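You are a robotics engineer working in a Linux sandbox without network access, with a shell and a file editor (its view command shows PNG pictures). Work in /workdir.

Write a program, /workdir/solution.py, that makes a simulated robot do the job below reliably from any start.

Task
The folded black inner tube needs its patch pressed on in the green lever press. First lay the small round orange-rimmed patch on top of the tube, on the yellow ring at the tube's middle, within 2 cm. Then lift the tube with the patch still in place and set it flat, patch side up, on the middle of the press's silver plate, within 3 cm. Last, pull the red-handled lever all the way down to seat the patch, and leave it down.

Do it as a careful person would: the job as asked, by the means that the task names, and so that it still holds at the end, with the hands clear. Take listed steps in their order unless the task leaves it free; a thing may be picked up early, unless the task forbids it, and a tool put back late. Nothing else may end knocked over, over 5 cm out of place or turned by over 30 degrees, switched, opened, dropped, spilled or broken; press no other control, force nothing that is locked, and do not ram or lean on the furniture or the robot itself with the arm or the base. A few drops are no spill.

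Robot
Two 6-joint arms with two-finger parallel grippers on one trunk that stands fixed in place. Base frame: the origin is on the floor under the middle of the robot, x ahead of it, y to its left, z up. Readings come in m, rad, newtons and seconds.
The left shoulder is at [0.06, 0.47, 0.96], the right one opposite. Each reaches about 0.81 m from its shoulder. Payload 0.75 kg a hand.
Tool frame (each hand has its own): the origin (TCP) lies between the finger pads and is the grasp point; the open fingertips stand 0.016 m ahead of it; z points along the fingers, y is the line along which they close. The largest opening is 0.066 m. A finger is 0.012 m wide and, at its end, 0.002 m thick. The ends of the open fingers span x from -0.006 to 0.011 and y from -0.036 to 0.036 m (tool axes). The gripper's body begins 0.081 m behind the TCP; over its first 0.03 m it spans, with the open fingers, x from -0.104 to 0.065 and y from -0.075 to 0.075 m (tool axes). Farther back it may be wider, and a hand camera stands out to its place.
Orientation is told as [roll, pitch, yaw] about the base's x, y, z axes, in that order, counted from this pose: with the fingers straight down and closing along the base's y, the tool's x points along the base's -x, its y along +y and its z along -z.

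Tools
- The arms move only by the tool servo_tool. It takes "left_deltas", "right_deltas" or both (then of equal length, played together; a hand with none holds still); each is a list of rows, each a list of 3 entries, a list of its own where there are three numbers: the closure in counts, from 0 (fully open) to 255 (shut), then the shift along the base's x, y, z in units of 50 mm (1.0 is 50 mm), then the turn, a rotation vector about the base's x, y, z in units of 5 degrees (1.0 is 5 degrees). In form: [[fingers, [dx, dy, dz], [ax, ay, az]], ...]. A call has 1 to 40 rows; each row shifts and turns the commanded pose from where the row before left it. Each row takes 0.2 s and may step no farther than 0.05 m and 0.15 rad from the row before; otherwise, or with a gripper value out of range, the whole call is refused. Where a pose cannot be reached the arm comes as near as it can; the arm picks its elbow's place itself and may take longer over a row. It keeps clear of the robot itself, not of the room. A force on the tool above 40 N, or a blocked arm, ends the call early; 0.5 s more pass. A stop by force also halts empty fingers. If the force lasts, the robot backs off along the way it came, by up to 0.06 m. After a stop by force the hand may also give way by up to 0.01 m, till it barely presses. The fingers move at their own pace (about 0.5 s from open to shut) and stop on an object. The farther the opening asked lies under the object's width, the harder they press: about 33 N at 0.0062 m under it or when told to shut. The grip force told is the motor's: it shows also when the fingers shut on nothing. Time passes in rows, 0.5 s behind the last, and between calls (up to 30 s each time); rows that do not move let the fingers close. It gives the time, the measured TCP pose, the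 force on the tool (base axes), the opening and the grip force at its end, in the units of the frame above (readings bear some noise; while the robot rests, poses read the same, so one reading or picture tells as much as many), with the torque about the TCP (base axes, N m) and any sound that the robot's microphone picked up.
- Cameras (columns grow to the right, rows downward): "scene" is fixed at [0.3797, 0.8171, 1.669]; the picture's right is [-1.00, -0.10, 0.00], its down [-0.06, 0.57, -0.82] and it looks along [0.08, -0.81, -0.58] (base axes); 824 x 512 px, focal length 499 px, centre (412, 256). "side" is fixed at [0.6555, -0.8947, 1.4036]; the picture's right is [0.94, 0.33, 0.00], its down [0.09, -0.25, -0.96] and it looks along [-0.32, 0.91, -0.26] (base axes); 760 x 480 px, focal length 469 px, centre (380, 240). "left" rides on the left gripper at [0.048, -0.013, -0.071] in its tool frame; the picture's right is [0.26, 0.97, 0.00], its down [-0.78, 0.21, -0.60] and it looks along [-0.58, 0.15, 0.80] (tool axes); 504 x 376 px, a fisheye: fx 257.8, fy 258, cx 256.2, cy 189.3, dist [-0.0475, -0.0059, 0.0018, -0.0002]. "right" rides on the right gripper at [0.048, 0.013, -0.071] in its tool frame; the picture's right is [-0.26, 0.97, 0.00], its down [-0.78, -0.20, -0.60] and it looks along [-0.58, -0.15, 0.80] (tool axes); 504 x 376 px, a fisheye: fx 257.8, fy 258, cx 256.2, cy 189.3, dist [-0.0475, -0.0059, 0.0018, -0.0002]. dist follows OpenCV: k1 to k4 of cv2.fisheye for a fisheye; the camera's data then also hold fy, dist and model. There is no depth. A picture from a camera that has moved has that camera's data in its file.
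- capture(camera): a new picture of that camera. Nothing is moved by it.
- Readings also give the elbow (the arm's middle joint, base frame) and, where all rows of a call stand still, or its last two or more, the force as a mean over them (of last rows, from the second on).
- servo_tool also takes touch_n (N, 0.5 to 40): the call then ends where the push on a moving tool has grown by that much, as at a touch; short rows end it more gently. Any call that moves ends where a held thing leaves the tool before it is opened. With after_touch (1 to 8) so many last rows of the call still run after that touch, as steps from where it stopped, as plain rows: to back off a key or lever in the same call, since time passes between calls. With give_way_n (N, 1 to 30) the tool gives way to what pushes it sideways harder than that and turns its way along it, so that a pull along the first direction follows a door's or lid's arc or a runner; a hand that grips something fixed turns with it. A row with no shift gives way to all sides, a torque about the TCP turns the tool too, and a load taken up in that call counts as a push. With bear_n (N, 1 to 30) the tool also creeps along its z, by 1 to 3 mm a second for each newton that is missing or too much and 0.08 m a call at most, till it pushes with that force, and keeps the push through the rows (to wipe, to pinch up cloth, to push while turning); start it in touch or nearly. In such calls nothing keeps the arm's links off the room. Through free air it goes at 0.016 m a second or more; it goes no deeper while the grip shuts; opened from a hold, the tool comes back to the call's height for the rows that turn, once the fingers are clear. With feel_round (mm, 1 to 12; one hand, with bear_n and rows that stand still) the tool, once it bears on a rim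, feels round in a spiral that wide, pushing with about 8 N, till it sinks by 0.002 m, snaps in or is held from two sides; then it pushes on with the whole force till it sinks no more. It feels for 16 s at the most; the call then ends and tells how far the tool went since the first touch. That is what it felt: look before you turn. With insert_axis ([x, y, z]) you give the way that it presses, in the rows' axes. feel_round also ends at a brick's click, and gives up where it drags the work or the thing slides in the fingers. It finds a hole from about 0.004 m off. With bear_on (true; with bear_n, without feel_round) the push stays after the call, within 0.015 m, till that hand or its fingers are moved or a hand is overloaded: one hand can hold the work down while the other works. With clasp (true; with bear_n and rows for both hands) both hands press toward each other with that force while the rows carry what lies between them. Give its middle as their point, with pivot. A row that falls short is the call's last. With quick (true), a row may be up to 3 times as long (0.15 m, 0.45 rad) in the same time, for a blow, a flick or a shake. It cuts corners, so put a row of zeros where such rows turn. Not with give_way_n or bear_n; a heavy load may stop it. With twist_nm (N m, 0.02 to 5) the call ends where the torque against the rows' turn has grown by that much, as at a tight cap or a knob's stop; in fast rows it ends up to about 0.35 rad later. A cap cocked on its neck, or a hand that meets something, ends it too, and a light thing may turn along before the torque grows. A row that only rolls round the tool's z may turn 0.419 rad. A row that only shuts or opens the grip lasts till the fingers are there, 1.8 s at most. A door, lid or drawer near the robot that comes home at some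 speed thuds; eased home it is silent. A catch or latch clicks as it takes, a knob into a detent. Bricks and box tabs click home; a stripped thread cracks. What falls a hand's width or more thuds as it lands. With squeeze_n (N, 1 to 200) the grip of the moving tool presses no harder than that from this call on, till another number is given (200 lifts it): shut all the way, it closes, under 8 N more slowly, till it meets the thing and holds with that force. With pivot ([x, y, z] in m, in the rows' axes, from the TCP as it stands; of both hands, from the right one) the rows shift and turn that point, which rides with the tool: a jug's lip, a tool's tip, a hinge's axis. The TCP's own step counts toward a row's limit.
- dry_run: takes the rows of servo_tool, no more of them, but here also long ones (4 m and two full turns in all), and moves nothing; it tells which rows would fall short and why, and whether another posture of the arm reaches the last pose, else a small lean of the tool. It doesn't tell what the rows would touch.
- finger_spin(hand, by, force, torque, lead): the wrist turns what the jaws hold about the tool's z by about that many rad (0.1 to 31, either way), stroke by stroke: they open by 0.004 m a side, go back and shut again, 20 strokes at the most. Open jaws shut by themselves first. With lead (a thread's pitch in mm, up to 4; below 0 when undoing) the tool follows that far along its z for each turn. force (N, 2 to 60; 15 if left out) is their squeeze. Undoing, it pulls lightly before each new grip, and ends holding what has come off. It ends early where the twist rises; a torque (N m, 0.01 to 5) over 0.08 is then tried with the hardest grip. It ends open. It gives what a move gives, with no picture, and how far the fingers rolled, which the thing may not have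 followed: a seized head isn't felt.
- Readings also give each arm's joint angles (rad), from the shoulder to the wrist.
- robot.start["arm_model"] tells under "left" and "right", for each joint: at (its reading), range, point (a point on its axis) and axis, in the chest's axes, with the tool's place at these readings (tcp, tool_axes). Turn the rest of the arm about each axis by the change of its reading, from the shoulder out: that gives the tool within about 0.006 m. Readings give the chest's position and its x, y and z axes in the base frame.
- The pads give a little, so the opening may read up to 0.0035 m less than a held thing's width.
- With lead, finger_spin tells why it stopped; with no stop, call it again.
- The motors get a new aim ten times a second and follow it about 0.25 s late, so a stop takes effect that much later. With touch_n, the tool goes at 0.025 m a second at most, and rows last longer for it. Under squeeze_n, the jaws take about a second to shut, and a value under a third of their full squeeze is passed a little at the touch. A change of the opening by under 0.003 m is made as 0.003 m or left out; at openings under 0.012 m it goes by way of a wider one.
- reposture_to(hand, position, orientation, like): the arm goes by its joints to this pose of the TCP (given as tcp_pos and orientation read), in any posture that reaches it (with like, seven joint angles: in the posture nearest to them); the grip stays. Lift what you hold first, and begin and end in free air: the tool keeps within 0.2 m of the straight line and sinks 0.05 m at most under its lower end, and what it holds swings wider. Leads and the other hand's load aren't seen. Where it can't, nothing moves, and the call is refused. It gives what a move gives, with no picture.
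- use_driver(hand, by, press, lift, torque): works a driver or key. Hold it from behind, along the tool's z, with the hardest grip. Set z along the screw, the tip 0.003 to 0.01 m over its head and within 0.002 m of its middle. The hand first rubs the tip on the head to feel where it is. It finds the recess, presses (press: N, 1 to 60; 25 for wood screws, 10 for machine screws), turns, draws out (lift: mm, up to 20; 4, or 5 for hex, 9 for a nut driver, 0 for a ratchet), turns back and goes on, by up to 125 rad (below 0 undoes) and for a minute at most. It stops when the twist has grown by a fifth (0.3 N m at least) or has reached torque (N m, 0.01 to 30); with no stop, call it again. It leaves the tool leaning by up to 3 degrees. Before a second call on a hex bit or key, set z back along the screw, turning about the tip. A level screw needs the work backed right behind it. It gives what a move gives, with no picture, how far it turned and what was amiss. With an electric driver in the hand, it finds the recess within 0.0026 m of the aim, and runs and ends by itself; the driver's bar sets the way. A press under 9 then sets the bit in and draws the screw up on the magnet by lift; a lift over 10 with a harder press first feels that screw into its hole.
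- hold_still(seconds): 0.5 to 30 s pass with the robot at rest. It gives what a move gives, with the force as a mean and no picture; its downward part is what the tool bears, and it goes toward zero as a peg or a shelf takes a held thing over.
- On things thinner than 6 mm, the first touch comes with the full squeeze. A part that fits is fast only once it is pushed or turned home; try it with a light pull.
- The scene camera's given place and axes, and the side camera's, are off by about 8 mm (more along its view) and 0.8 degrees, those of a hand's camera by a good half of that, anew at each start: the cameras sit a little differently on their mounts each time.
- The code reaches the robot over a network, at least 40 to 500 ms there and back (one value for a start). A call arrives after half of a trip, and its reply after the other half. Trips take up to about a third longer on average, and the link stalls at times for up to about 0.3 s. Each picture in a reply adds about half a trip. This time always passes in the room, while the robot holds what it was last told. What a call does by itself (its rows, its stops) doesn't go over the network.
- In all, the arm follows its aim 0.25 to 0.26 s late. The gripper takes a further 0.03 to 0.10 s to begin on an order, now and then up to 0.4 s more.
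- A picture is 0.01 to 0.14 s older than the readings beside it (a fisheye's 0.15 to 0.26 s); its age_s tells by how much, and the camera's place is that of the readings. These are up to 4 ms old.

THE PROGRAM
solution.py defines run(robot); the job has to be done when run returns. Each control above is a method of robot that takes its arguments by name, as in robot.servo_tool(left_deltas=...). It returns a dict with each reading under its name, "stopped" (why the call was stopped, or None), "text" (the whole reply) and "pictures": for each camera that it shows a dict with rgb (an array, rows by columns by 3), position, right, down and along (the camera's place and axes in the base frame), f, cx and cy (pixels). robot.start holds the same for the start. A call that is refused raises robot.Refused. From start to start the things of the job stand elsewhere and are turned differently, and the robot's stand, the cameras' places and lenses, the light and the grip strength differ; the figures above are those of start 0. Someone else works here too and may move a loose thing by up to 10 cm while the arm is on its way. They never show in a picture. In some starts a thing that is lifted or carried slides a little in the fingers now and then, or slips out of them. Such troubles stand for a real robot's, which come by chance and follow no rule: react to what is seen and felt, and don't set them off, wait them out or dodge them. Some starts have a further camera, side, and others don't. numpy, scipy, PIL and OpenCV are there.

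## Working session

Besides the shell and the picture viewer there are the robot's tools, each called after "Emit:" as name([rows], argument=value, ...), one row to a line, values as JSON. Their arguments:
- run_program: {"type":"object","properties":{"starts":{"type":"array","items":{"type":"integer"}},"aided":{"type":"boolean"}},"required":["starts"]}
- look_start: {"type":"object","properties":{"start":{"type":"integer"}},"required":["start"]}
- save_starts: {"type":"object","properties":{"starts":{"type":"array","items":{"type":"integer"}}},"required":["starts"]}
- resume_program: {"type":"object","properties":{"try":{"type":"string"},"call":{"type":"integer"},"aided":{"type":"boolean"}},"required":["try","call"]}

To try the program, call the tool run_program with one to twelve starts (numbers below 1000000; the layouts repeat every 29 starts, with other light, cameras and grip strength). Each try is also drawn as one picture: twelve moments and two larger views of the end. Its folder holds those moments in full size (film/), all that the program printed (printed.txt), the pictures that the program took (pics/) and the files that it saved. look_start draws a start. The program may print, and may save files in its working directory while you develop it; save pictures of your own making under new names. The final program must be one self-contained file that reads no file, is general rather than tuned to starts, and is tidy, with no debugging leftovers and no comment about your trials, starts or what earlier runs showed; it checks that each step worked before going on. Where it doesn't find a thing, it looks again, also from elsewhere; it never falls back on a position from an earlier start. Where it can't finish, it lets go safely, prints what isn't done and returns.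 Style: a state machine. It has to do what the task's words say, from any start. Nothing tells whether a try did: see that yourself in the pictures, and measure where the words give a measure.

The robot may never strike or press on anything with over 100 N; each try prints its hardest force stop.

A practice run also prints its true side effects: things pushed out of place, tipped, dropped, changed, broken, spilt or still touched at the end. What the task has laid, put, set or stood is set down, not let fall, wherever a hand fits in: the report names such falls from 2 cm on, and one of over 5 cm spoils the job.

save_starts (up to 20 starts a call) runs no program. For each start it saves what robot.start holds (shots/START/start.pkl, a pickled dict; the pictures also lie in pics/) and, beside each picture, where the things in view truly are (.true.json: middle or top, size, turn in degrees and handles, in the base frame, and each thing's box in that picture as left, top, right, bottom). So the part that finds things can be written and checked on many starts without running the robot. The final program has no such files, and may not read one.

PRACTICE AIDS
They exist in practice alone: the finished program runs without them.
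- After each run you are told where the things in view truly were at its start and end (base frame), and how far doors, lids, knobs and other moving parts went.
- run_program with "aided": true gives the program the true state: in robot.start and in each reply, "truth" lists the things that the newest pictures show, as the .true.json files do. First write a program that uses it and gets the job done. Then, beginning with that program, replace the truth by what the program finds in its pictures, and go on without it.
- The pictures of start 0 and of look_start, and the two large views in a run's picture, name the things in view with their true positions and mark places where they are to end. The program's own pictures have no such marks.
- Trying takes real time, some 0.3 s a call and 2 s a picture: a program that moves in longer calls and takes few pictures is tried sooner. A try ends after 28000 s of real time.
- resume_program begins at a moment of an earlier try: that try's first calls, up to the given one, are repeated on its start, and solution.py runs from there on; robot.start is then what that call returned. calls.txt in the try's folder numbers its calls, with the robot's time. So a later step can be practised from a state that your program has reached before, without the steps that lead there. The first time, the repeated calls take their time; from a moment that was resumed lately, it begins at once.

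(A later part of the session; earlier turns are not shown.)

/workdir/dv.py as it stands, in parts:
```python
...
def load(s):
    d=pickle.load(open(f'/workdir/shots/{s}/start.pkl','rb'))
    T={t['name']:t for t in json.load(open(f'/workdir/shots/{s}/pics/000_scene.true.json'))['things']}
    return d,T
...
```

```bash
cd /workdir && grep -n -i "stop" runs/033_start1109/calls.txt | cut -c1-260; tail -22 runs/033_start1109/calls.txt | cut -c1-200; cat runs/033_start1109/trace.txt | cut -c1-200 | head -70
```

```text
85 146.9 s servo_tool
86 148.7 s servo_tool
87 150.8 s servo_tool
88 152.9 s servo_tool
89 155.0 s servo_tool
90 157.0 s servo_tool
91 159.1 s servo_tool
92 161.2 s servo_tool
93 163.2 s servo_tool
94 164.9 s servo_tool
95 166.6 s servo_tool
96 168.0 s servo_tool
97 169.5 s servo_tool
98 170.7 s servo_tool
99 173.8 s servo_tool
100 174.2 s capture
101 179.8 s servo_tool
102 180.2 s capture
103 187.2 s hold_still
104 187.6 s capture
105 200.6 s hold_still
106 201.0 s capture
  0   0.0 SURVEY 
  1   0.0    saw tube err [-0.1, -0.4]
  1   0.0    saw patch err [-0.1, -0.1]
  1   0.0 INSPECT 
  3   7.5    saw press  cam [8.0, 3.0, 0.0]
  3   7.5    saw tube err [5.4, 3.3] cam [0.0, -1.0, 1.0]
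  3   7.5    no patch 
  5  12.0    no press 
  5  12.0    saw tube err [-0.8, 2.5] cam [0.0, -0.0, 1.0]
  5  12.0    saw patch err [-0.1, 0.6] cam [-1.0, 0.0, -2.0]
  5  12.0 PICK patch right tilt 30 az 35 cost 0.01 
  8  16.9    saw patch err [-1.2, 0.6] cam [0.0, -0.0, -0.0] tip [-18.3, -2.5, 42.8] roll 0.1
 10  19.2    saw patch err [-1.3, 1.0] cam [0.0, -0.0, 0.0] tip [-9.5, 0.9, 22.6] roll 0.1
 12  21.3    saw patch err [-1.3, 1.1] cam [0.0, -0.0, 0.0] tip [-1.5, 0.8, 11.1] roll 0.1
 14  23.4    saw patch err [-0.9, 1.1] cam [0.0, -0.0, 1.0] tip [0.5, 0.6, -0.0] roll 0.2
 14  23.4 LIFT 
 15  29.9 ABANDON_GRASP 
 15  29.9 PUT_DOWN 
 15  29.9 WITHDRAW w 49.7
 18  34.6 INSPECT 
 20  37.0    no press 
 20  37.0    saw tube err [-2.0, 2.3] cam [0.0, 0.0, 1.0]
 20  37.0    saw patch err [-0.9, 1.0] cam [-0.0, -0.0, -1.0]
 20  37.0 PICK patch right tilt 30 az 50 cost 0.01 
 23  41.8    saw patch err [-1.1, -0.4] cam [0.0, -0.0, 0.0] tip [-19.0, 0.0, 41.8] roll 0.6
 25  44.1    saw patch err [-1.2, -0.1] cam [0.0, 0.0, 0.0] tip [-8.8, 1.1, 24.8] roll 0.4
 27  46.2    saw patch err [-0.8, 0.3] cam [0.0, 0.0, 0.0] tip [-1.7, -0.9, 10.7] roll 0.1
 29  48.3    saw patch err [-0.2, 0.4] cam [0.0, 0.0, 0.0] tip [0.0, -0.3, 0.4] roll -0.4
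 29  48.3 LIFT 
 32  53.2    saw tube err [-1.8, 1.0] cam [0.0, 0.0, 0.0] held-goal [-79.8, -138.9, 14.5] tilt 0.5 w 41.8 z 0.902 true 0.902 0
 32  53.2 CARRY patch right tilt 30 az 50 cost 0.01 
 34  56.8    saw tube err [0.2, 2.9] cam [0.0, -0.0, -0.0] held-goal [-55.5, -97.4, 15.0] tilt 0.5 w 41.8 z 0.903 true 0.901 1
 36  60.3    saw tube err [1.8, 2.3] cam [-0.0, 0.0, -0.0] held-goal [-29.4, -48.4, 15.6] tilt 0.4 w 41.8 z 0.904 true 0.902 1
 38  63.9    saw tube err [1.8, 1.7] cam [0.0, -0.0, -0.0] held-goal [-3.0, -0.1, 14.6] tilt 0.2 w 41.8 z 0.903 true 0.901 1
 38  63.9 SET_DOWN 
 40  66.4    saw tube err [2.1, 1.4] cam [0.0, 0.0, 0.0] held-goal [-2.4, 1.9, 1.5] tilt 0.3 w 41.8 z 0.890 true 0.888 0
 40  66.4 WITHDRAW w 41.8
 43  71.7 INSPECT 
 45  74.0    saw press  cam [-2.0, 16.0, 2.0]
 45  74.0    saw tube err [1.6, 21.1] cam [1.0, 2.0, -2.0]
 45  74.0    saw patch err [1.3, 21.6] cam [0.0, 1.0, -1.0]
 46  81.0 INSPECT 
 48  84.7    saw press  cam [5.0, -1.0, 3.0]
 48  84.7    saw tube err [-0.6, -2.0] cam [0.0, 0.0, -0.0]
 48  84.7    no patch 
 50  90.2    saw press  cam [-5.0, -2.0, -0.0]
 50  90.2    saw tube err [0.1, 1.7] cam [-1.0, -0.0, 2.0]
 50  90.2    saw patch err [-0.3, 1.5] cam [0.0, -0.0, -0.0]
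 50  90.2 PICK tube left tilt 50 az -13 cost 0.31 
 53  95.2    saw tube err [6.6, 4.2] cam [0.0, -0.0, 1.0] tip [-34.5, -1.1, 41.0] roll -0.1
 55  97.8    saw tube err [6.6, 4.0] cam [-0.0, 0.0, -0.0] tip [-17.7, -1.7, 21.3] roll -0.1
 57 100.1    saw tube err [6.2, 3.9] cam [-0.0, 0.0, -0.0] tip [-9.3, 1.4, 7.7] roll 0.2
 59 102.4    saw tube err [6.4, 4.0] cam [-0.0, 0.0, -0.0] tip [-3.9, -0.9, -0.1] roll -0.3
 59 102.4 LIFT 
 64 108.7    watch swing 0.2 held-goal [5.6, -258.6, 17.1] z 0.917 tilt 0.1 w 6.4 err [4.1, 4.4] true 0.917 0
 64 108.7 CARRY tube left tilt 50 az -13 cost 0.31 
 66 112.5    watch swing -0.7 held-goal [-22.9, -197.4, 25.4] z 0.925 tilt 1.0 w 6.4 err [4.8, 4.8] true 0.925 1
 68 115.9    watch swing -0.2 held-goal [-24.5, -126.2, 23.2] z 0.923 tilt 1.4 w 6.4 err [3.7, 5.0] true 0.923 2
 70 118.8    watch swing 0.2 held-goal [-26.8, -57.1, 22.3] z 0.922 tilt 0.4 w 6.4 err [1.8, 4.1] true 0.923 1
 72 121.4    watch swing 0.2 held-goal [0.6, -0.1, 17.7] z 0.918 tilt 0.5 w 6.4 err [0.6, 2.9] true 0.918 1
 72 121.4 SET_DOWN 
 74 123.8    watch swing -0.2 held-goal [-1.1, 3.3, -1.5] z 0.899 tilt 0.3 w 6.4 err [0.9, 4.3] true 0.9 0
 74 123.8 WITHDRAW w 6.4
 77 129.6 INSPECT 
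 79 134.0    saw press  cam [0.0, 1.0, -1.0]
 79 134.0    saw tube err [0.3, -0.2] cam [-0.0, -0.0, 0.0] tip [-40.2, 5.5, 104.3] roll -1.6
 79 134.0    saw patch err [1.7, 0.0] cam [0.0, -0.0, -0.0]
 79 134.0 GRIP_LEVER 
 81 139.5    handle [10.7, 9.8, -0.4]
 83 142.6    handle [5.5, 8.1, -0.5]
```

View /workdir/runs/033_start1109/film.png

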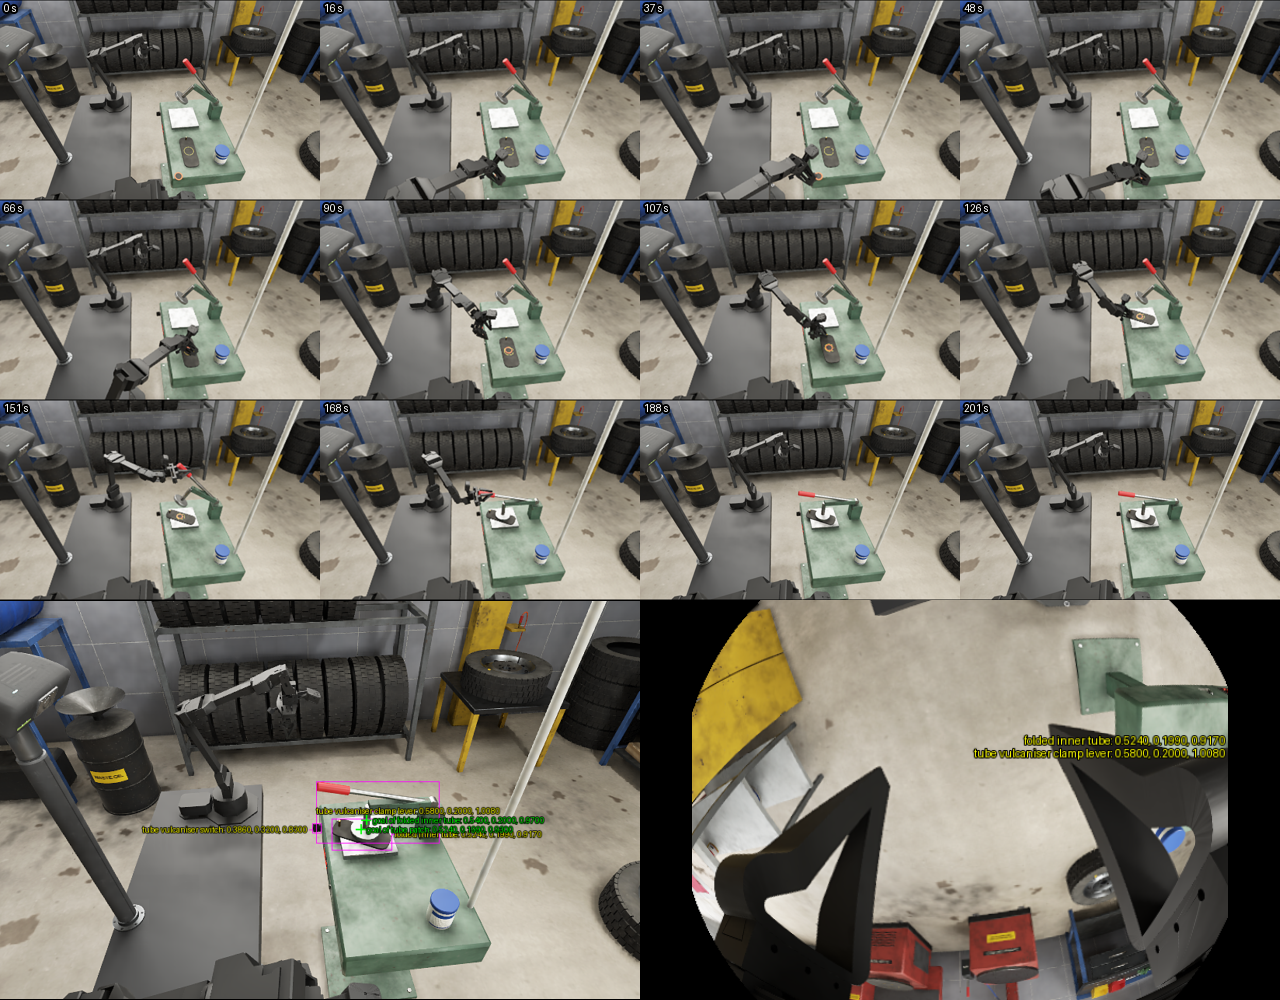

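```bash
cd /workdir && python3 - <<'E'
import pickle
for s in (1109,1100,1105,1111):
    L=pickle.load(open(f'runs/033_start{s}/log.pkl','rb'))
    print(s)
    for i,(n,k,r) in enumerate(L):
        if r.get('stopped'): print(' ',i,n,round(r['t'],1),r['stopped'][:110], r['left_force'], r['right_force'])
E
sed -n 1,200p runs/033_start1111/trace.txt | cut -c1-170 | head -34
```

```text
1109
  86 servo_tool 148.7 stopped in row 4 (left hand): the force on the tool passed its limit at 40 N (the readings are from after the  [-14.2, 8.5, 0.5] [1.3, 0.2, 2.3]
  97 servo_tool 169.5 stopped in row 3 (left hand): the force on the tool passed its limit at 40 N (the readings are from after the  [2.3, -0.5, 0.0] [1.3, -0.3, 0.6]
1100
  87 servo_tool 141.2 stopped in row 3 (left hand): the force on the tool passed its limit at 40 N (the readings are from after the  [2.9, -0.6, -0.3] [0.3, 0.3, -0.1]
1105
  103 servo_tool 142.3 stopped in row 3 (left hand): the force on the tool passed its limit at 40 N (the readings are from after the  [3.4, -1.6, 0.3] [-0.6, 0.0, -1.1]
1111
  92 servo_tool 135.0 stopped in row 3 (left hand): the force on the tool passed its limit at 40 N (the readings are from after the  [6.6, -2.9, -0.1] [2.5, -0.8, 3.8]
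  0   0.0 SURVEY 
  1   0.0    saw tube err [-0.0, -0.8]
  1   0.0    saw patch err [0.3, -1.4]
  1   0.0 INSPECT 
  3   7.9    saw press  cam [-0.0, 13.0, -1.0]
  3   7.9    saw tube err [-2.5, 2.0] cam [-1.0, -1.0, 1.0]
  3   7.9    saw patch err [-5.8, 0.8] cam [0.0, -0.0, -0.0]
  5  11.9    no press 
  5  11.9    saw tube err [3.4, 7.5] cam [0.0, -0.0, 1.0]
  5  11.9    saw patch err [-1.1, 5.2] cam [0.0, -0.0, -1.0]
  5  11.9 PICK patch right tilt 50 az 45 cost 0.69 
  8  16.3    saw patch err [-4.4, 8.5] cam [1.0, -0.0, 2.0]
  8  16.3 WITHDRAW w 58.0
 11  19.6 INSPECT 
 13  21.7    no press 
 13  21.7    saw tube err [3.3, 7.7] cam [0.0, -0.0, -0.0]
 13  21.7    saw patch err [-0.2, 4.0] cam [0.0, -0.0, -0.0]
 13  21.7 PICK patch right tilt 55 az 30 cost 1.29 
 16  26.1    saw patch err [-3.8, 9.4] cam [-1.0, -2.0, -2.0] tip [-31.3, -8.6, 36.5] roll -0.3
 18  27.9    saw patch err [-3.9, 8.6] cam [-0.0, -1.0, 1.0] tip [-16.3, -0.1, 18.0] roll -0.2
 20  29.4    saw patch err [-3.5, 8.1] cam [-0.0, -0.0, 1.0] tip [-7.3, 0.9, 8.0] roll -0.3
 22  31.0    saw patch err [-3.0, 8.1] cam [-0.0, -1.0, -1.0] tip [0.5, 2.0, 0.1] roll 0.2
 22  31.0 LIFT 
 26  36.1    no tube  held-goal [117.7, -133.6, 16.2] tilt 0.5 w 42.1 z 0.904 true 0.904 0
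 26  36.1 CARRY patch right tilt 55 az 30 cost 1.29 
 28  39.6    saw tube err [-5.6, 6.6] cam [0.0, -0.0, -1.0] held-goal [69.0, -102.2, 20.1] tilt 0.5 w 42.1 z 0.908 true 0.909 0
 30  43.1    saw tube err [-4.2, 6.5] cam [1.0, -0.0, 0.0] held-goal [22.5, -50.2, 18.1] tilt 0.5 w 42.1 z 0.906 true 0.906 1
 32  46.1    saw tube err [-3.9, 6.2] cam [0.0, -0.0, -0.0] held-goal [7.1, 1.9, 22.9] tilt 0.9 w 42.1 z 0.911 true 0.91 1
 32  46.1 SET_DOWN 
 34  48.1    saw tube err [-4.1, 5.8] cam [0.0, 0.0, -0.0] held-goal [0.1, -0.9, 3.0] tilt 0.8 w 42.1 z 0.891 true 0.89 2
 36  49.9    saw tube err [-4.1, 6.1] cam [0.0, 0.0, -0.0] held-goal [1.2, 0.6, 2.8] tilt 0.6 w 42.1 z 0.891 true 0.89 1
 36  49.9 WITHDRAW w 42.1
 39  54.5 INSPECT 
 41  56.6    saw press  cam [0.0, 0.0, 1.0]
```

```bash
cd /workdir && cat src/*.py > solution.py && cp solution.py final_v2.py && python3 -c "import solution" && wc -l solution.py && grep -n -i -E "truth|pickle|open\(|FAULT" solution.py; python3 -m pyflakes solution.py 2>&1 | head; rm -rf __pycache__
```

```text
1645 solution.py
337:        shown.setdefault(edge.name, []).extend(visible)
338:        agreed.setdefault(edge.name, []).extend(found & (np.abs(offset) < close))
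354:    random = np.random.default_rng(0)
python3.13: No module named pyflakes
```

Emit:
run_program(starts=[2000,2001,2002,2003,2004,2005,2006,2007,2008,2009,2010,2011])

```text
start 2000: the program ran to its end; ended at 188 s after 133 calls; force stops 0; side effects: none; picture: runs/034_start2000/film.png
truly, at the start (base frame, m): tube patch middle [0.597, -0.125, 0.881], turned 37.0 degrees; folded inner tube middle [0.616, 0.028, 0.897], turned 90.0 degrees; vulcaniser plate top [0.64, 0.25, 0.9], turned -90.0 degrees; tube vulcaniser clamp lever middle [0.709, 0.25, 1.116], turned to 0.0 degrees (shut 0.0, open 40.0); tube vulcaniser switch middle [0.486, 0.37, 0.83], turned to 0.0 degrees (shut 0.0, open 90.0)
truly, at the end (base frame, m): tube patch middle [0.622, 0.26, 0.909], turned 112.0 degrees; folded inner tube middle [0.622, 0.259, 0.917], turned 146.0 degrees; vulcaniser plate top [0.64, 0.25, 0.9], turned -90.0 degrees; tube vulcaniser clamp lever middle [0.68, 0.25, 1.009], turned to 38.2 degrees (shut 0.0, open 40.0); tube vulcaniser switch middle [0.486, 0.37, 0.83], turned to 0.0 degrees (shut 0.0, open 90.0)
truly, parts that move: tube vulcaniser clamp lever turns from 0 (shut) to 40 (open) degrees: 0 at the start, 0 to 38.3 on the way, 38.2 at the end; tube vulcaniser switch turns from 0 (shut) to 90 (open) degrees: 0 at the start, 0 to 0 on the way, 0 at the end
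Done: the patch is on the tube, the tube is on the plate and the lever is down.

start 2001: the program ran to its end; ended at 126 s after 90 calls; force stops 0; side effects: none; picture: runs/034_start2001/film.png
truly, at the start (base frame, m): tube patch middle [0.642, -0.149, 0.881], turned 62.0 degrees; folded inner tube middle [0.548, 0.008, 0.897], turned 90.0 degrees; vulcaniser plate top [0.59, 0.25, 0.9], turned -90.0 degrees; tube vulcaniser clamp lever middle [0.659, 0.25, 1.116], turned to 0.0 degrees (shut 0.0, open 40.0); tube vulcaniser switch middle [0.436, 0.37, 0.83], turned to 0.0 degrees (shut 0.0, open 90.0)
truly, at the end (base frame, m): tube patch middle [0.57, 0.257, 0.909], turned 137.0 degrees; folded inner tube middle [0.573, 0.251, 0.917], turned 138.0 degrees; vulcaniser plate top [0.59, 0.25, 0.9], turned -90.0 degrees; tube vulcaniser clamp lever middle [0.63, 0.25, 1.008], turned to 38.2 degrees (shut 0.0, open 40.0); tube vulcaniser switch middle [0.436, 0.37, 0.83], turned to 0.0 degrees (shut 0.0, open 90.0)
truly, parts that move: tube vulcaniser clamp lever turns from 0 (shut) to 40 (open) degrees: 0 at the start, 0 to 38.4 on the way, 38.2 at the end; tube vulcaniser switch turns from 0 (shut) to 90 (open) degrees: 0 at the start, 0 to 0 on the way, 0 at the end
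Done: the patch is on the tube, the tube is on the plate and the lever is down.

start 2002: the program ran to its end; ended at 137 s after 87 calls; force stops 1, the hardest at 40 N; side effects: none; picture: runs/034_start2002/film.png
truly, at the start (base frame, m): tube patch middle [0.597, -0.115, 0.881], turned -39.0 degrees; folded inner tube middle [0.568, 0.036, 0.897], turned 90.0 degrees; vulcaniser plate top [0.59, 0.25, 0.9], turned -90.0 degrees; tube vulcaniser clamp lever middle [0.659, 0.25, 1.116], turned to 0.0 degrees (shut 0.0, open 40.0); tube vulcaniser switch middle [0.436, 0.37, 0.83], turned to 0.0 degrees (shut 0.0, open 90.0)
truly, at the end (base frame, m): tube patch middle [0.566, 0.257, 0.909], turned 21.0 degrees; folded inner tube middle [0.572, 0.252, 0.917], turned 140.0 degrees; vulcaniser plate top [0.59, 0.25, 0.9], turned -90.0 degrees; tube vulcaniser clamp lever middle [0.63, 0.25, 1.008], turned to 38.2 degrees (shut 0.0, open 40.0); tube vulcaniser switch middle [0.436, 0.37, 0.83], turned to 0.0 degrees (shut 0.0, open 90.0)
truly, parts that move: tube vulcaniser clamp lever turns from 0 (shut) to 40 (open) degrees: 0 at the start, 0 to 38.4 on the way, 38.2 at the end; tube vulcaniser switch turns from 0 (shut) to 90 (open) degrees: 0 at the start, 0 to 0 on the way, 0 at the end
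Done: the patch is on the tube, the tube is on the plate and the lever is down.

start 2003: the program ran to its end; ended at 185 s after 119 calls; force stops 1, the hardest at 40 N; side effects: none; picture: runs/034_start2003/film.png
truly, at the start (base frame, m): tube patch middle [0.554, -0.091, 0.881], turned 75.0 degrees; folded inner tube middle [0.571, 0.092, 0.897], turned 90.0 degrees; vulcaniser plate top [0.64, 0.3, 0.9], turned -90.0 degrees; tube vulcaniser clamp lever middle [0.709, 0.3, 1.116], turned to 0.0 degrees (shut 0.0, open 40.0); tube vulcaniser switch middle [0.486, 0.42, 0.83], turned to 0.0 degrees (shut 0.0, open 90.0)
truly, at the end (base frame, m): tube patch middle [0.632, 0.307, 0.909], turned 99.0 degrees; folded inner tube middle [0.628, 0.303, 0.917], turned 135.0 degrees; vulcaniser plate top [0.64, 0.3, 0.9], turned -90.0 degrees; tube vulcaniser clamp lever middle [0.68, 0.3, 1.009], turned to 38.1 degrees (shut 0.0, open 40.0); tube vulcaniser switch middle [0.486, 0.42, 0.83], turned to 0.0 degrees (shut 0.0, open 90.0)
truly, parts that move: tube vulcaniser clamp lever turns from 0 (shut) to 40 (open) degrees: 0 at the start, 0 to 38.2 on the way, 38.1 at the end; tube vulcaniser switch turns from 0 (shut) to 90 (open) degrees: 0 at the start, 0 to 0 on the way, 0 at the end
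Done: the patch is on the tube, the tube is on the plate and the lever is down.

start 2004: the program ran to its end; ended at 158 s after 105 calls; force stops 1, the hardest at 40 N; side effects: none; picture: runs/034_start2004/film.png
truly, at the start (base frame, m): tube patch middle [0.321, -0.095, 0.881], turned -22.0 degrees; folded inner tube middle [0.479, -0.08, 0.897], turned 90.0 degrees; vulcaniser plate top [0.44, 0.2, 0.9], turned -90.0 degrees; tube vulcaniser clamp lever middle [0.509, 0.2, 1.116], turned to 0.0 degrees (shut 0.0, open 40.0); tube vulcaniser switch middle [0.286, 0.32, 0.83], turned to 0.0 degrees (shut 0.0, open 90.0)
truly, at the end (base frame, m): tube patch middle [0.422, 0.198, 0.909], turned 11.0 degrees; folded inner tube middle [0.428, 0.199, 0.917], turned 134.0 degrees; vulcaniser plate top [0.44, 0.2, 0.9], turned -90.0 degrees; tube vulcaniser clamp lever middle [0.48, 0.2, 1.009], turned to 38.2 degrees (shut 0.0, open 40.0); tube vulcaniser switch middle [0.286, 0.32, 0.83], turned to 0.0 degrees (shut 0.0, open 90.0)
truly, parts that move: tube vulcaniser clamp lever turns from 0 (shut) to 40 (open) degrees: 0 at the start, 0 to 38.2 on the way, 38.2 at the end; tube vulcaniser switch turns from 0 (shut) to 90 (open) degrees: 0 at the start, 0 to 0 on the way, 0 at the end
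Done: the patch is on the tube, the tube is on the plate and the lever is down.

start 2005: the program ran to its end; ended at 121 s after 84 calls; force stops 1, the hardest at 40 N; side effects: none; picture: runs/034_start2005/film.png
truly, at the start (base frame, m): tube patch middle [0.602, -0.054, 0.881], turned 173.0 degrees; folded inner tube middle [0.485, -0.008, 0.897], turned 90.0 degrees; vulcaniser plate top [0.54, 0.2, 0.9], turned -90.0 degrees; tube vulcaniser clamp lever middle [0.609, 0.2, 1.116], turned to 0.0 degrees (shut 0.0, open 40.0); tube vulcaniser switch middle [0.386, 0.32, 0.83], turned to 0.0 degrees (shut 0.0, open 90.0)
truly, at the end (base frame, m): tube patch middle [0.518, 0.201, 0.909], turned -117.0 degrees; folded inner tube middle [0.52, 0.203, 0.917], turned 149.0 degrees; vulcaniser plate top [0.54, 0.2, 0.9], turned -90.0 degrees; tube vulcaniser clamp lever middle [0.58, 0.2, 1.008], turned to 38.2 degrees (shut 0.0, open 40.0); tube vulcaniser switch middle [0.386, 0.32, 0.83], turned to 0.0 degrees (shut 0.0, open 90.0)
truly, parts that move: tube vulcaniser clamp lever turns from 0 (shut) to 40 (open) degrees: 0 at the start, 0 to 38.3 on the way, 38.2 at the end; tube vulcaniser switch turns from 0 (shut) to 90 (open) degrees: 0 at the start, 0 to 0 on the way, 0 at the end
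Done: the patch is on the tube, the tube is on the plate and the lever is down.

start 2006: the program ran to its end; ended at 166 s after 119 calls; force stops 1, the hardest at 40 N; side effects: none; picture: runs/034_start2006/film.png
truly, at the start (base frame, m): tube patch middle [0.486, -0.021, 0.881], turned -79.0 degrees; folded inner tube middle [0.563, -0.001, 0.897], turned 90.0 degrees; vulcaniser plate top [0.59, 0.25, 0.9], turned -90.0 degrees; tube vulcaniser clamp lever middle [0.659, 0.25, 1.116], turned to 0.0 degrees (shut 0.0, open 40.0); tube vulcaniser switch middle [0.436, 0.37, 0.83], turned to 0.0 degrees (shut 0.0, open 90.0)
truly, at the end (base frame, m): tube patch middle [0.58, 0.26, 0.909], turned -14.0 degrees; folded inner tube middle [0.58, 0.255, 0.917], turned 137.0 degrees; vulcaniser plate top [0.59, 0.25, 0.9], turned -90.0 degrees; tube vulcaniser clamp lever middle [0.63, 0.25, 1.009], turned to 38.1 degrees (shut 0.0, open 40.0); tube vulcaniser switch middle [0.436, 0.37, 0.83], turned to 0.0 degrees (shut 0.0, open 90.0)
truly, parts that move: tube vulcaniser clamp lever turns from 0 (shut) to 40 (open) degrees: 0 at the start, 0 to 38.2 on the way, 38.1 at the end; tube vulcaniser switch turns from 0 (shut) to 90 (open) degrees: 0 at the start, 0 to 0 on the way, 0 at the end
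Done: the patch is on the tube, the tube is on the plate and the lever is down.

start 2007: the program ran to its end; ended at 142 s after 94 calls; force stops 1, the hardest at 40 N; side effects: none; picture: runs/034_start2007/film.png
truly, at the start (base frame, m): tube patch middle [0.531, -0.137, 0.881], turned 1.0 degrees; folded inner tube middle [0.505, 0.02, 0.897], turned 90.0 degrees; vulcaniser plate top [0.59, 0.25, 0.9], turned -90.0 degrees; tube vulcaniser clamp lever middle [0.659, 0.25, 1.116], turned to 0.0 degrees (shut 0.0, open 40.0); tube vulcaniser switch middle [0.436, 0.37, 0.83], turned to 0.0 degrees (shut 0.0, open 90.0)
truly, at the end (base frame, m): tube patch middle [0.574, 0.257, 0.909], turned 65.0 degrees; folded inner tube middle [0.576, 0.255, 0.917], turned 139.0 degrees; vulcaniser plate top [0.59, 0.25, 0.9], turned -90.0 degrees; tube vulcaniser clamp lever middle [0.63, 0.25, 1.009], turned to 38.2 degrees (shut 0.0, open 40.0); tube vulcaniser switch middle [0.436, 0.37, 0.83], turned to 0.0 degrees (shut 0.0, open 90.0)
truly, parts that move: tube vulcaniser clamp lever turns from 0 (shut) to 40 (open) degrees: 0 at the start, 0 to 38.2 on the way, 38.2 at the end; tube vulcaniser switch turns from 0 (shut) to 90 (open) degrees: 0 at the start, 0 to 0 on the way, 0 at the end
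Done: the patch is on the tube, the tube is on the plate and the lever is down.

start 2008: the program ran to its end; ended at 157 s after 105 calls; force stops 1, the hardest at 40 N; side effects: none; picture: runs/034_start2008/film.png
truly, at the start (base frame, m): tube patch middle [0.438, -0.202, 0.881], turned -80.0 degrees; folded inner tube middle [0.523, -0.062, 0.897], turned 90.0 degrees; vulcaniser plate top [0.54, 0.2, 0.9], turned -90.0 degrees; tube vulcaniser clamp lever middle [0.609, 0.2, 1.116], turned to 0.0 degrees (shut 0.0, open 40.0); tube vulcaniser switch middle [0.386, 0.32, 0.83], turned to 0.0 degrees (shut 0.0, open 90.0)
truly, at the end (base frame, m): tube patch middle [0.527, 0.205, 0.909], turned -34.0 degrees; folded inner tube middle [0.523, 0.199, 0.917], turned 150.0 degrees; vulcaniser plate top [0.54, 0.2, 0.9], turned -90.0 degrees; tube vulcaniser clamp lever middle [0.58, 0.2, 1.009], turned to 38.2 degrees (shut 0.0, open 40.0); tube vulcaniser switch middle [0.386, 0.32, 0.83], turned to 0.0 degrees (shut 0.0, open 90.0)
truly, parts that move: tube vulcaniser clamp lever turns from 0 (shut) to 40 (open) degrees: 0 at the start, 0 to 38.3 on the way, 38.2 at the end; tube vulcaniser switch turns from 0 (shut) to 90 (open) degrees: 0 at the start, 0 to 0 on the way, 0 at the end
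Done: the patch is on the tube, the tube is on the plate and the lever is down.

start 2009: the program ran to its end; ended at 195 s after 123 calls; force stops 1, the hardest at 40 N; side effects: none; picture: runs/034_start2009/film.png
truly, at the start (base frame, m): tube patch middle [0.591, -0.141, 0.881], turned -39.0 degrees; folded inner tube middle [0.556, 0.04, 0.897], turned 90.0 degrees; vulcaniser plate top [0.64, 0.25, 0.9], turned -90.0 degrees; tube vulcaniser clamp lever middle [0.709, 0.25, 1.116], turned to 0.0 degrees (shut 0.0, open 40.0); tube vulcaniser switch middle [0.486, 0.37, 0.83], turned to 0.0 degrees (shut 0.0, open 90.0)
truly, at the end (base frame, m): tube patch middle [0.623, 0.255, 0.909], turned -26.0 degrees; folded inner tube middle [0.625, 0.254, 0.917], turned 136.0 degrees; vulcaniser plate top [0.64, 0.25, 0.9], turned -90.0 degrees; tube vulcaniser clamp lever middle [0.68, 0.25, 1.009], turned to 38.2 degrees (shut 0.0, open 40.0); tube vulcaniser switch middle [0.486, 0.37, 0.83], turned to 0.0 degrees (shut 0.0, open 90.0)
truly, parts that move: tube vulcaniser clamp lever turns from 0 (shut) to 40 (open) degrees: 0 at the start, 0 to 38.2 on the way, 38.2 at the end; tube vulcaniser switch turns from 0 (shut) to 90 (open) degrees: 0 at the start, 0 to 0 on the way, 0 at the end
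Done: the patch is on the tube, the tube is on the plate and the lever is down.

start 2010: the program ran to its end; ended at 147 s after 101 calls; force stops 1, the hardest at 40 N; side effects: none; picture: runs/034_start2010/film.png
truly, at the start (base frame, m): tube patch middle [0.631, -0.141, 0.881], turned 52.0 degrees; folded inner tube middle [0.587, 0.037, 0.897], turned 90.0 degrees; vulcaniser plate top [0.64, 0.25, 0.9], turned -90.0 degrees; tube vulcaniser clamp lever middle [0.709, 0.25, 1.116], turned to 0.0 degrees (shut 0.0, open 40.0); tube vulcaniser switch middle [0.486, 0.37, 0.83], turned to 0.0 degrees (shut 0.0, open 90.0)
truly, at the end (base frame, m): tube patch middle [0.627, 0.254, 0.909], turned 74.0 degrees; folded inner tube middle [0.628, 0.253, 0.917], turned 135.0 degrees; vulcaniser plate top [0.64, 0.25, 0.9], turned -90.0 degrees; tube vulcaniser clamp lever middle [0.68, 0.25, 1.009], turned to 38.1 degrees (shut 0.0, open 40.0); tube vulcaniser switch middle [0.486, 0.37, 0.83], turned to 0.0 degrees (shut 0.0, open 90.0)
truly, parts that move: tube vulcaniser clamp lever turns from 0 (shut) to 40 (open) degrees: 0 at the start, 0 to 38.2 on the way, 38.1 at the end; tube vulcaniser switch turns from 0 (shut) to 90 (open) degrees: 0 at the start, 0 to 0 on the way, 0 at the end
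Done: the patch is on the tube, the tube is on the plate and the lever is down.

start 2011: the program ran to its end; ended at 161 s after 89 calls; force stops 0; side effects: none; picture: runs/034_start2011/film.png
truly, at the start (base frame, m): tube patch middle [0.516, -0.103, 0.881], turned 39.0 degrees; folded inner tube middle [0.634, -0.054, 0.897], turned 90.0 degrees; vulcaniser plate top [0.59, 0.25, 0.9], turned -90.0 degrees; tube vulcaniser clamp lever middle [0.659, 0.25, 1.116], turned to 0.0 degrees (shut 0.0, open 40.0); tube vulcaniser switch middle [0.436, 0.37, 0.83], turned to 0.0 degrees (shut 0.0, open 90.0)
truly, at the end (base frame, m): tube patch middle [0.568, 0.251, 0.909], turned 89.0 degrees; folded inner tube middle [0.568, 0.249, 0.917], turned 127.0 degrees; vulcaniser plate top [0.59, 0.25, 0.9], turned -90.0 degrees; tube vulcaniser clamp lever middle [0.63, 0.25, 1.008], turned to 38.2 degrees (shut 0.0, open 40.0); tube vulcaniser switch middle [0.436, 0.37, 0.83], turned to 0.0 degrees (shut 0.0, open 90.0)
truly, parts that move: tube vulcaniser clamp lever turns from 0 (shut) to 40 (open) degrees: 0 at the start, 0 to 38.3 on the way, 38.2 at the end; tube vulcaniser switch turns from 0 (shut) to 90 (open) degrees: 0 at the start, 0 to 0 on the way, 0 at the end
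Done: the patch is on the tube, the tube is on the plate and the lever is down.
```

Emit:
run_program(starts=[2012,2013,2014,2015,2016,2017,2018,2019,2020,2021,2022,2023])

```text
start 2012: the program ran to its end; ended at 177 s after 112 calls; force stops 1, the hardest at 40 N; side effects: none; picture: runs/035_start2012/film.png
truly, at the start (base frame, m): tube patch middle [0.621, -0.071, 0.881], turned 157.0 degrees; folded inner tube middle [0.586, 0.079, 0.897], turned 90.0 degrees; vulcaniser plate top [0.59, 0.3, 0.9], turned -90.0 degrees; tube vulcaniser clamp lever middle [0.659, 0.3, 1.116], turned to 0.0 degrees (shut 0.0, open 40.0); tube vulcaniser switch middle [0.436, 0.42, 0.83], turned to 0.0 degrees (shut 0.0, open 90.0)
truly, at the end (base frame, m): tube patch middle [0.579, 0.308, 0.909], turned -109.0 degrees; folded inner tube middle [0.578, 0.302, 0.917], turned 148.0 degrees; vulcaniser plate top [0.59, 0.3, 0.9], turned -90.0 degrees; tube vulcaniser clamp lever middle [0.63, 0.3, 1.009], turned to 38.1 degrees (shut 0.0, open 40.0); tube vulcaniser switch middle [0.436, 0.42, 0.83], turned to 0.0 degrees (shut 0.0, open 90.0)
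truly, parts that move: tube vulcaniser clamp lever turns from 0 (shut) to 40 (open) degrees: 0 at the start, 0 to 38.2 on the way, 38.1 at the end; tube vulcaniser switch turns from 0 (shut) to 90 (open) degrees: 0 at the start, 0 to 0 on the way, 0 at the end
Done: the patch is on the tube, the tube is on the plate and the lever is down.

start 2013: the program ran to its end; ended at 149 s after 88 calls; force stops 0; side effects: none; picture: runs/035_start2013/film.png
truly, at the start (base frame, m): tube patch middle [0.533, -0.079, 0.881], turned -71.0 degrees; folded inner tube middle [0.431, 0.063, 0.897], turned 90.0 degrees; vulcaniser plate top [0.54, 0.3, 0.9], turned -90.0 degrees; tube vulcaniser clamp lever middle [0.609, 0.3, 1.116], turned to 0.0 degrees (shut 0.0, open 40.0); tube vulcaniser switch middle [0.386, 0.42, 0.83], turned to 0.0 degrees (shut 0.0, open 90.0)
truly, at the end (base frame, m): tube patch middle [0.527, 0.308, 0.909], turned 0.0 degrees; folded inner tube middle [0.53, 0.307, 0.917], turned 141.0 degrees; vulcaniser plate top [0.54, 0.3, 0.9], turned -90.0 degrees; tube vulcaniser clamp lever middle [0.58, 0.3, 1.009], turned to 38.2 degrees (shut 0.0, open 40.0); tube vulcaniser switch middle [0.386, 0.42, 0.83], turned to 0.0 degrees (shut 0.0, open 90.0)
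truly, parts that move: tube vulcaniser clamp lever turns from 0 (shut) to 40 (open) degrees: 0 at the start, 0 to 38.2 on the way, 38.2 at the end; tube vulcaniser switch turns from 0 (shut) to 90 (open) degrees: 0 at the start, 0 to 0 on the way, 0 at the end
Done: the patch is on the tube, the tube is on the plate and the lever is down.

start 2014: the program ran to its end; ended at 153 s after 86 calls; force stops 1, the hardest at 40 N; side effects: none; picture: runs/035_start2014/film.png
truly, at the start (base frame, m): tube patch middle [0.589, -0.068, 0.881], turned -149.0 degrees; folded inner tube middle [0.486, 0.061, 0.897], turned 90.0 degrees; vulcaniser plate top [0.59, 0.3, 0.9], turned -90.0 degrees; tube vulcaniser clamp lever middle [0.659, 0.3, 1.116], turned to 0.0 degrees (shut 0.0, open 40.0); tube vulcaniser switch middle [0.436, 0.42, 0.83], turned to 0.0 degrees (shut 0.0, open 90.0)
truly, at the end (base frame, m): tube patch middle [0.573, 0.306, 0.909], turned -83.0 degrees; folded inner tube middle [0.574, 0.307, 0.917], turned 142.0 degrees; vulcaniser plate top [0.59, 0.3, 0.9], turned -90.0 degrees; tube vulcaniser clamp lever middle [0.63, 0.3, 1.009], turned to 38.2 degrees (shut 0.0, open 40.0); tube vulcaniser switch middle [0.436, 0.42, 0.83], turned to 0.0 degrees (shut 0.0, open 90.0)
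truly, parts that move: tube vulcaniser clamp lever turns from 0 (shut) to 40 (open) degrees: 0 at the start, 0 to 38.2 on the way, 38.2 at the end; tube vulcaniser switch turns from 0 (shut) to 90 (open) degrees: 0 at the start, 0 to 0 on the way, 0 at the end
Done: the patch is on the tube, the tube is on the plate and the lever is down.

start 2015: the program ran to its end; ended at 134 s after 86 calls; force stops 1, the hardest at 40 N; side effects: none; picture: runs/035_start2015/film.png
truly, at the start (base frame, m): tube patch middle [0.391, -0.154, 0.881], turned 139.0 degrees; folded inner tube middle [0.354, -0.01, 0.897], turned 90.0 degrees; vulcaniser plate top [0.44, 0.2, 0.9], turned -90.0 degrees; tube vulcaniser clamp lever middle [0.509, 0.2, 1.116], turned to 0.0 degrees (shut 0.0, open 40.0); tube vulcaniser switch middle [0.286, 0.32, 0.83], turned to 0.0 degrees (shut 0.0, open 90.0)
truly, at the end (base frame, m): tube patch middle [0.421, 0.206, 0.909], turned -145.0 degrees; folded inner tube middle [0.426, 0.203, 0.917], turned 140.0 degrees; vulcaniser plate top [0.44, 0.2, 0.9], turned -90.0 degrees; tube vulcaniser clamp lever middle [0.48, 0.2, 1.009], turned to 38.2 degrees (shut 0.0, open 40.0); tube vulcaniser switch middle [0.286, 0.32, 0.83], turned to 0.0 degrees (shut 0.0, open 90.0)
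truly, parts that move: tube vulcaniser clamp lever turns from 0 (shut) to 40 (open) degrees: 0 at the start, 0 to 38.3 on the way, 38.2 at the end; tube vulcaniser switch turns from 0 (shut) to 90 (open) degrees: 0 at the start, 0 to 0 on the way, 0 at the end
Done: the patch is on the tube, the tube is on the plate and the lever is down.

start 2016: the program ran to its end; ended at 166 s after 120 calls; force stops 1, the hardest at 40 N; side effects: none; picture: runs/035_start2016/film.png
truly, at the start (base frame, m): tube patch middle [0.628, -0.148, 0.881], turned -90.0 degrees; folded inner tube middle [0.492, -0.029, 0.897], turned 90.0 degrees; vulcaniser plate top [0.54, 0.2, 0.9], turned -90.0 degrees; tube vulcaniser clamp lever middle [0.609, 0.2, 1.116], turned to 0.0 degrees (shut 0.0, open 40.0); tube vulcaniser switch middle [0.386, 0.32, 0.83], turned to 0.0 degrees (shut 0.0, open 90.0)
truly, at the end (base frame, m): tube patch middle [0.515, 0.203, 0.909], turned -13.0 degrees; folded inner tube middle [0.523, 0.202, 0.917], turned 150.0 degrees; vulcaniser plate top [0.54, 0.2, 0.9], turned -90.0 degrees; tube vulcaniser clamp lever middle [0.58, 0.2, 1.008], turned to 38.3 degrees (shut 0.0, open 40.0); tube vulcaniser switch middle [0.386, 0.32, 0.83], turned to 0.0 degrees (shut 0.0, open 90.0)
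truly, parts that move: tube vulcaniser clamp lever turns from 0 (shut) to 40 (open) degrees: 0 at the start, 0 to 38.3 on the way, 38.3 at the end; tube vulcaniser switch turns from 0 (shut) to 90 (open) degrees: 0 at the start, 0 to 0 on the way, 0 at the end
Done: the patch is on the tube, the tube is on the plate and the lever is down.

start 2017: the program ran to its end; ended at 187 s after 119 calls; force stops 1, the hardest at 40 N; side effects: none; picture: runs/035_start2017/film.png
truly, at the start (base frame, m): tube patch middle [0.456, -0.157, 0.881], turned -146.0 degrees; folded inner tube middle [0.335, -0.08, 0.897], turned 90.0 degrees; vulcaniser plate top [0.44, 0.2, 0.9], turned -90.0 degrees; tube vulcaniser clamp lever middle [0.509, 0.2, 1.116], turned to 0.0 degrees (shut 0.0, open 40.0); tube vulcaniser switch middle [0.286, 0.32, 0.83], turned to 0.0 degrees (shut 0.0, open 90.0)
truly, at the end (base frame, m): tube patch middle [0.415, 0.199, 0.909], turned -69.0 degrees; folded inner tube middle [0.417, 0.199, 0.917], turned 140.0 degrees; vulcaniser plate top [0.44, 0.2, 0.9], turned -90.0 degrees; tube vulcaniser clamp lever middle [0.48, 0.2, 1.008], turned to 38.3 degrees (shut 0.0, open 40.0); tube vulcaniser switch middle [0.286, 0.32, 0.83], turned to 0.0 degrees (shut 0.0, open 90.0)
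truly, parts that move: tube vulcaniser clamp lever turns from 0 (shut) to 40 (open) degrees: 0 at the start, 0 to 38.3 on the way, 38.3 at the end; tube vulcaniser switch turns from 0 (shut) to 90 (open) degrees: 0 at the start, 0 to 0 on the way, 0 at the end
Done: the patch is on the tube, the tube is on the plate and the lever is down.

start 2018: the program ran to its end; ended at 135 s after 87 calls; force stops 1, the hardest at 40 N; side effects: none; picture: runs/035_start2018/film.png
truly, at the start (base frame, m): tube patch middle [0.611, -0.113, 0.881], turned -23.0 degrees; folded inner tube middle [0.491, -0.007, 0.897], turned 90.0 degrees; vulcaniser plate top [0.54, 0.2, 0.9], turned -90.0 degrees; tube vulcaniser clamp lever middle [0.609, 0.2, 1.116], turned to 0.0 degrees (shut 0.0, open 40.0); tube vulcaniser switch middle [0.386, 0.32, 0.83], turned to 0.0 degrees (shut 0.0, open 90.0)
truly, at the end (base frame, m): tube patch middle [0.519, 0.197, 0.909], turned 48.0 degrees; folded inner tube middle [0.524, 0.198, 0.917], turned 148.0 degrees; vulcaniser plate top [0.54, 0.2, 0.9], turned -90.0 degrees; tube vulcaniser clamp lever middle [0.58, 0.2, 1.008], turned to 38.2 degrees (shut 0.0, open 40.0)
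truly, parts that move: tube vulcaniser clamp lever turns from 0 (shut) to 40 (open) degrees: 0 at the start, 0 to 38.3 on the way, 38.2 at the end; tube vulcaniser switch turns from 0 (shut) to 90 (open) degrees: 0 at the start, 0 to 0 on the way, 0 at the end
Done: the patch is on the tube, the tube is on the plate and the lever is down.

start 2019: the program ran to its end; ended at 149 s after 108 calls; force stops 1, the hardest at 40 N; side effects: none; picture: runs/035_start2019/film.png
truly, at the start (base frame, m): tube patch middle [0.617, -0.097, 0.881], turned -171.0 degrees; folded inner tube middle [0.599, 0.109, 0.897], turned 90.0 degrees; vulcaniser plate top [0.64, 0.3, 0.9], turned -90.0 degrees; tube vulcaniser clamp lever middle [0.709, 0.3, 1.116], turned to 0.0 degrees (shut 0.0, open 40.0); tube vulcaniser switch middle [0.486, 0.42, 0.83], turned to 0.0 degrees (shut 0.0, open 90.0)
truly, at the end (base frame, m): tube patch middle [0.62, 0.297, 0.909], turned -99.0 degrees; folded inner tube middle [0.623, 0.298, 0.917], turned 145.0 degrees; vulcaniser plate top [0.64, 0.3, 0.9], turned -90.0 degrees; tube vulcaniser clamp lever middle [0.68, 0.3, 1.008], turned to 38.2 degrees (shut 0.0, open 40.0); tube vulcaniser switch middle [0.486, 0.42, 0.83], turned to 0.0 degrees (shut 0.0, open 90.0)
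truly, parts that move: tube vulcaniser clamp lever turns from 0 (shut) to 40 (open) degrees: 0 at the start, 0 to 38.2 on the way, 38.2 at the end; tube vulcaniser switch turns from 0 (shut) to 90 (open) degrees: 0 at the start, 0 to 0 on the way, 0 at the end
Done: the patch is on the tube, the tube is on the plate and the lever is down.

start 2020: the program ran to its end; ended at 120 s after 88 calls; force stops 1, the hardest at 40 N; side effects: none; picture: runs/035_start2020/film.png
truly, at the start (base frame, m): tube patch middle [0.573, -0.054, 0.881], turned 57.0 degrees; folded inner tube middle [0.586, 0.105, 0.897], turned 90.0 degrees; vulcaniser plate top [0.64, 0.3, 0.9], turned -90.0 degrees; tube vulcaniser clamp lever middle [0.709, 0.3, 1.116], turned to 0.0 degrees (shut 0.0, open 40.0); tube vulcaniser switch middle [0.486, 0.42, 0.83], turned to 0.0 degrees (shut 0.0, open 90.0)
truly, at the end (base frame, m): tube patch middle [0.621, 0.303, 0.909], turned 97.0 degrees; folded inner tube middle [0.623, 0.301, 0.917], turned 136.0 degrees; vulcaniser plate top [0.64, 0.3, 0.9], turned -90.0 degrees; tube vulcaniser clamp lever middle [0.68, 0.3, 1.009], turned to 38.2 degrees (shut 0.0, open 40.0); tube vulcaniser switch middle [0.486, 0.42, 0.83], turned to 0.0 degrees (shut 0.0, open 90.0)
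truly, parts that move: tube vulcaniser clamp lever turns from 0 (shut) to 40 (open) degrees: 0 at the start, 0 to 38.3 on the way, 38.2 at the end; tube vulcaniser switch turns from 0 (shut) to 90 (open) degrees: 0 at the start, 0 to 0 on the way, 0 at the end
Done: the patch is on the tube, the tube is on the plate and the lever is down.

start 2021: the program ran to its end; ended at 125 s after 87 calls; force stops 1, the hardest at 40 N; side effects: none; picture: runs/035_start2021/film.png
truly, at the start (base frame, m): tube patch middle [0.452, -0.17, 0.881], turned -2.0 degrees; folded inner tube middle [0.561, -0.091, 0.897], turned 90.0 degrees; vulcaniser plate top [0.54, 0.2, 0.9], turned -90.0 degrees; tube vulcaniser clamp lever middle [0.609, 0.2, 1.116], turned to 0.0 degrees (shut 0.0, open 40.0); tube vulcaniser switch middle [0.386, 0.32, 0.83], turned to 0.0 degrees (shut 0.0, open 90.0)
truly, at the end (base frame, m): tube patch middle [0.528, 0.2, 0.909], turned 34.0 degrees; folded inner tube middle [0.528, 0.199, 0.917], turned 134.0 degrees; vulcaniser plate top [0.54, 0.2, 0.9], turned -90.0 degrees; tube vulcaniser clamp lever middle [0.58, 0.2, 1.009], turned to 38.1 degrees (shut 0.0, open 40.0)
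truly, parts that move: tube vulcaniser clamp lever turns from 0 (shut) to 40 (open) degrees: 0 at the start, 0 to 38.2 on the way, 38.1 at the end; tube vulcaniser switch turns from 0 (shut) to 90 (open) degrees: 0 at the start, 0 to 0 on the way, 0 at the end
Done: the patch is on the tube, the tube is on the plate and the lever is down.

start 2022: the program ran to its end; ended at 175 s after 108 calls; force stops 1, the hardest at 40 N; side effects: none; picture: runs/035_start2022/film.png
truly, at the start (base frame, m): tube patch middle [0.628, -0.097, 0.881], turned -82.0 degrees; folded inner tube middle [0.64, 0.098, 0.897], turned 90.0 degrees; vulcaniser plate top [0.64, 0.3, 0.9], turned -90.0 degrees; tube vulcaniser clamp lever middle [0.709, 0.3, 1.116], turned to 0.0 degrees (shut 0.0, open 40.0); tube vulcaniser switch middle [0.486, 0.42, 0.83], turned to 0.0 degrees (shut 0.0, open 90.0)
truly, at the end (base frame, m): tube patch middle [0.625, 0.304, 0.909], turned 23.0 degrees; folded inner tube middle [0.629, 0.301, 0.917], turned 145.0 degrees; vulcaniser plate top [0.64, 0.3, 0.9], turned -90.0 degrees; tube vulcaniser clamp lever middle [0.68, 0.3, 1.009], turned to 38.2 degrees (shut 0.0, open 40.0); tube vulcaniser switch middle [0.486, 0.42, 0.83], turned to 0.0 degrees (shut 0.0, open 90.0)
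truly, parts that move: tube vulcaniser clamp lever turns from 0 (shut) to 40 (open) degrees: 0 at the start, 0 to 38.3 on the way, 38.2 at the end; tube vulcaniser switch turns from 0 (shut) to 90 (open) degrees: 0 at the start, 0 to 0 on the way, 0 at the end
Done: the patch is on the tube, the tube is on the plate and the lever is down.

start 2023: the program ran to its end; ended at 173 s after 103 calls; force stops 1, the hardest at 40 N; side effects: none; picture: runs/035_start2023/film.png
truly, at the start (base frame, m): tube patch middle [0.481, -0.1, 0.881], turned 170.0 degrees; folded inner tube middle [0.533, 0.09, 0.897], turned 90.0 degrees; vulcaniser plate top [0.59, 0.3, 0.9], turned -90.0 degrees; tube vulcaniser clamp lever middle [0.659, 0.3, 1.116], turned to 0.0 degrees (shut 0.0, open 40.0); tube vulcaniser switch middle [0.436, 0.42, 0.83], turned to 0.0 degrees (shut 0.0, open 90.0)
truly, at the end (base frame, m): tube patch middle [0.577, 0.299, 0.909], turned -125.0 degrees; folded inner tube middle [0.572, 0.304, 0.917], turned 153.0 degrees; vulcaniser plate top [0.59, 0.3, 0.9], turned -90.0 degrees; tube vulcaniser clamp lever middle [0.63, 0.3, 1.009], turned to 38.1 degrees (shut 0.0, open 40.0); tube vulcaniser switch middle [0.436, 0.42, 0.83], turned to 0.0 degrees (shut 0.0, open 90.0)
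truly, parts that move: tube vulcaniser clamp lever turns from 0 (shut) to 40 (open) degrees: 0 at the start, 0 to 38.2 on the way, 38.1 at the end; tube vulcaniser switch turns from 0 (shut) to 90 (open) degrees: 0 at the start, 0 to 0 on the way, 0 at the end
Done: the patch is on the tube, the tube is on the plate and the lever is down.
```

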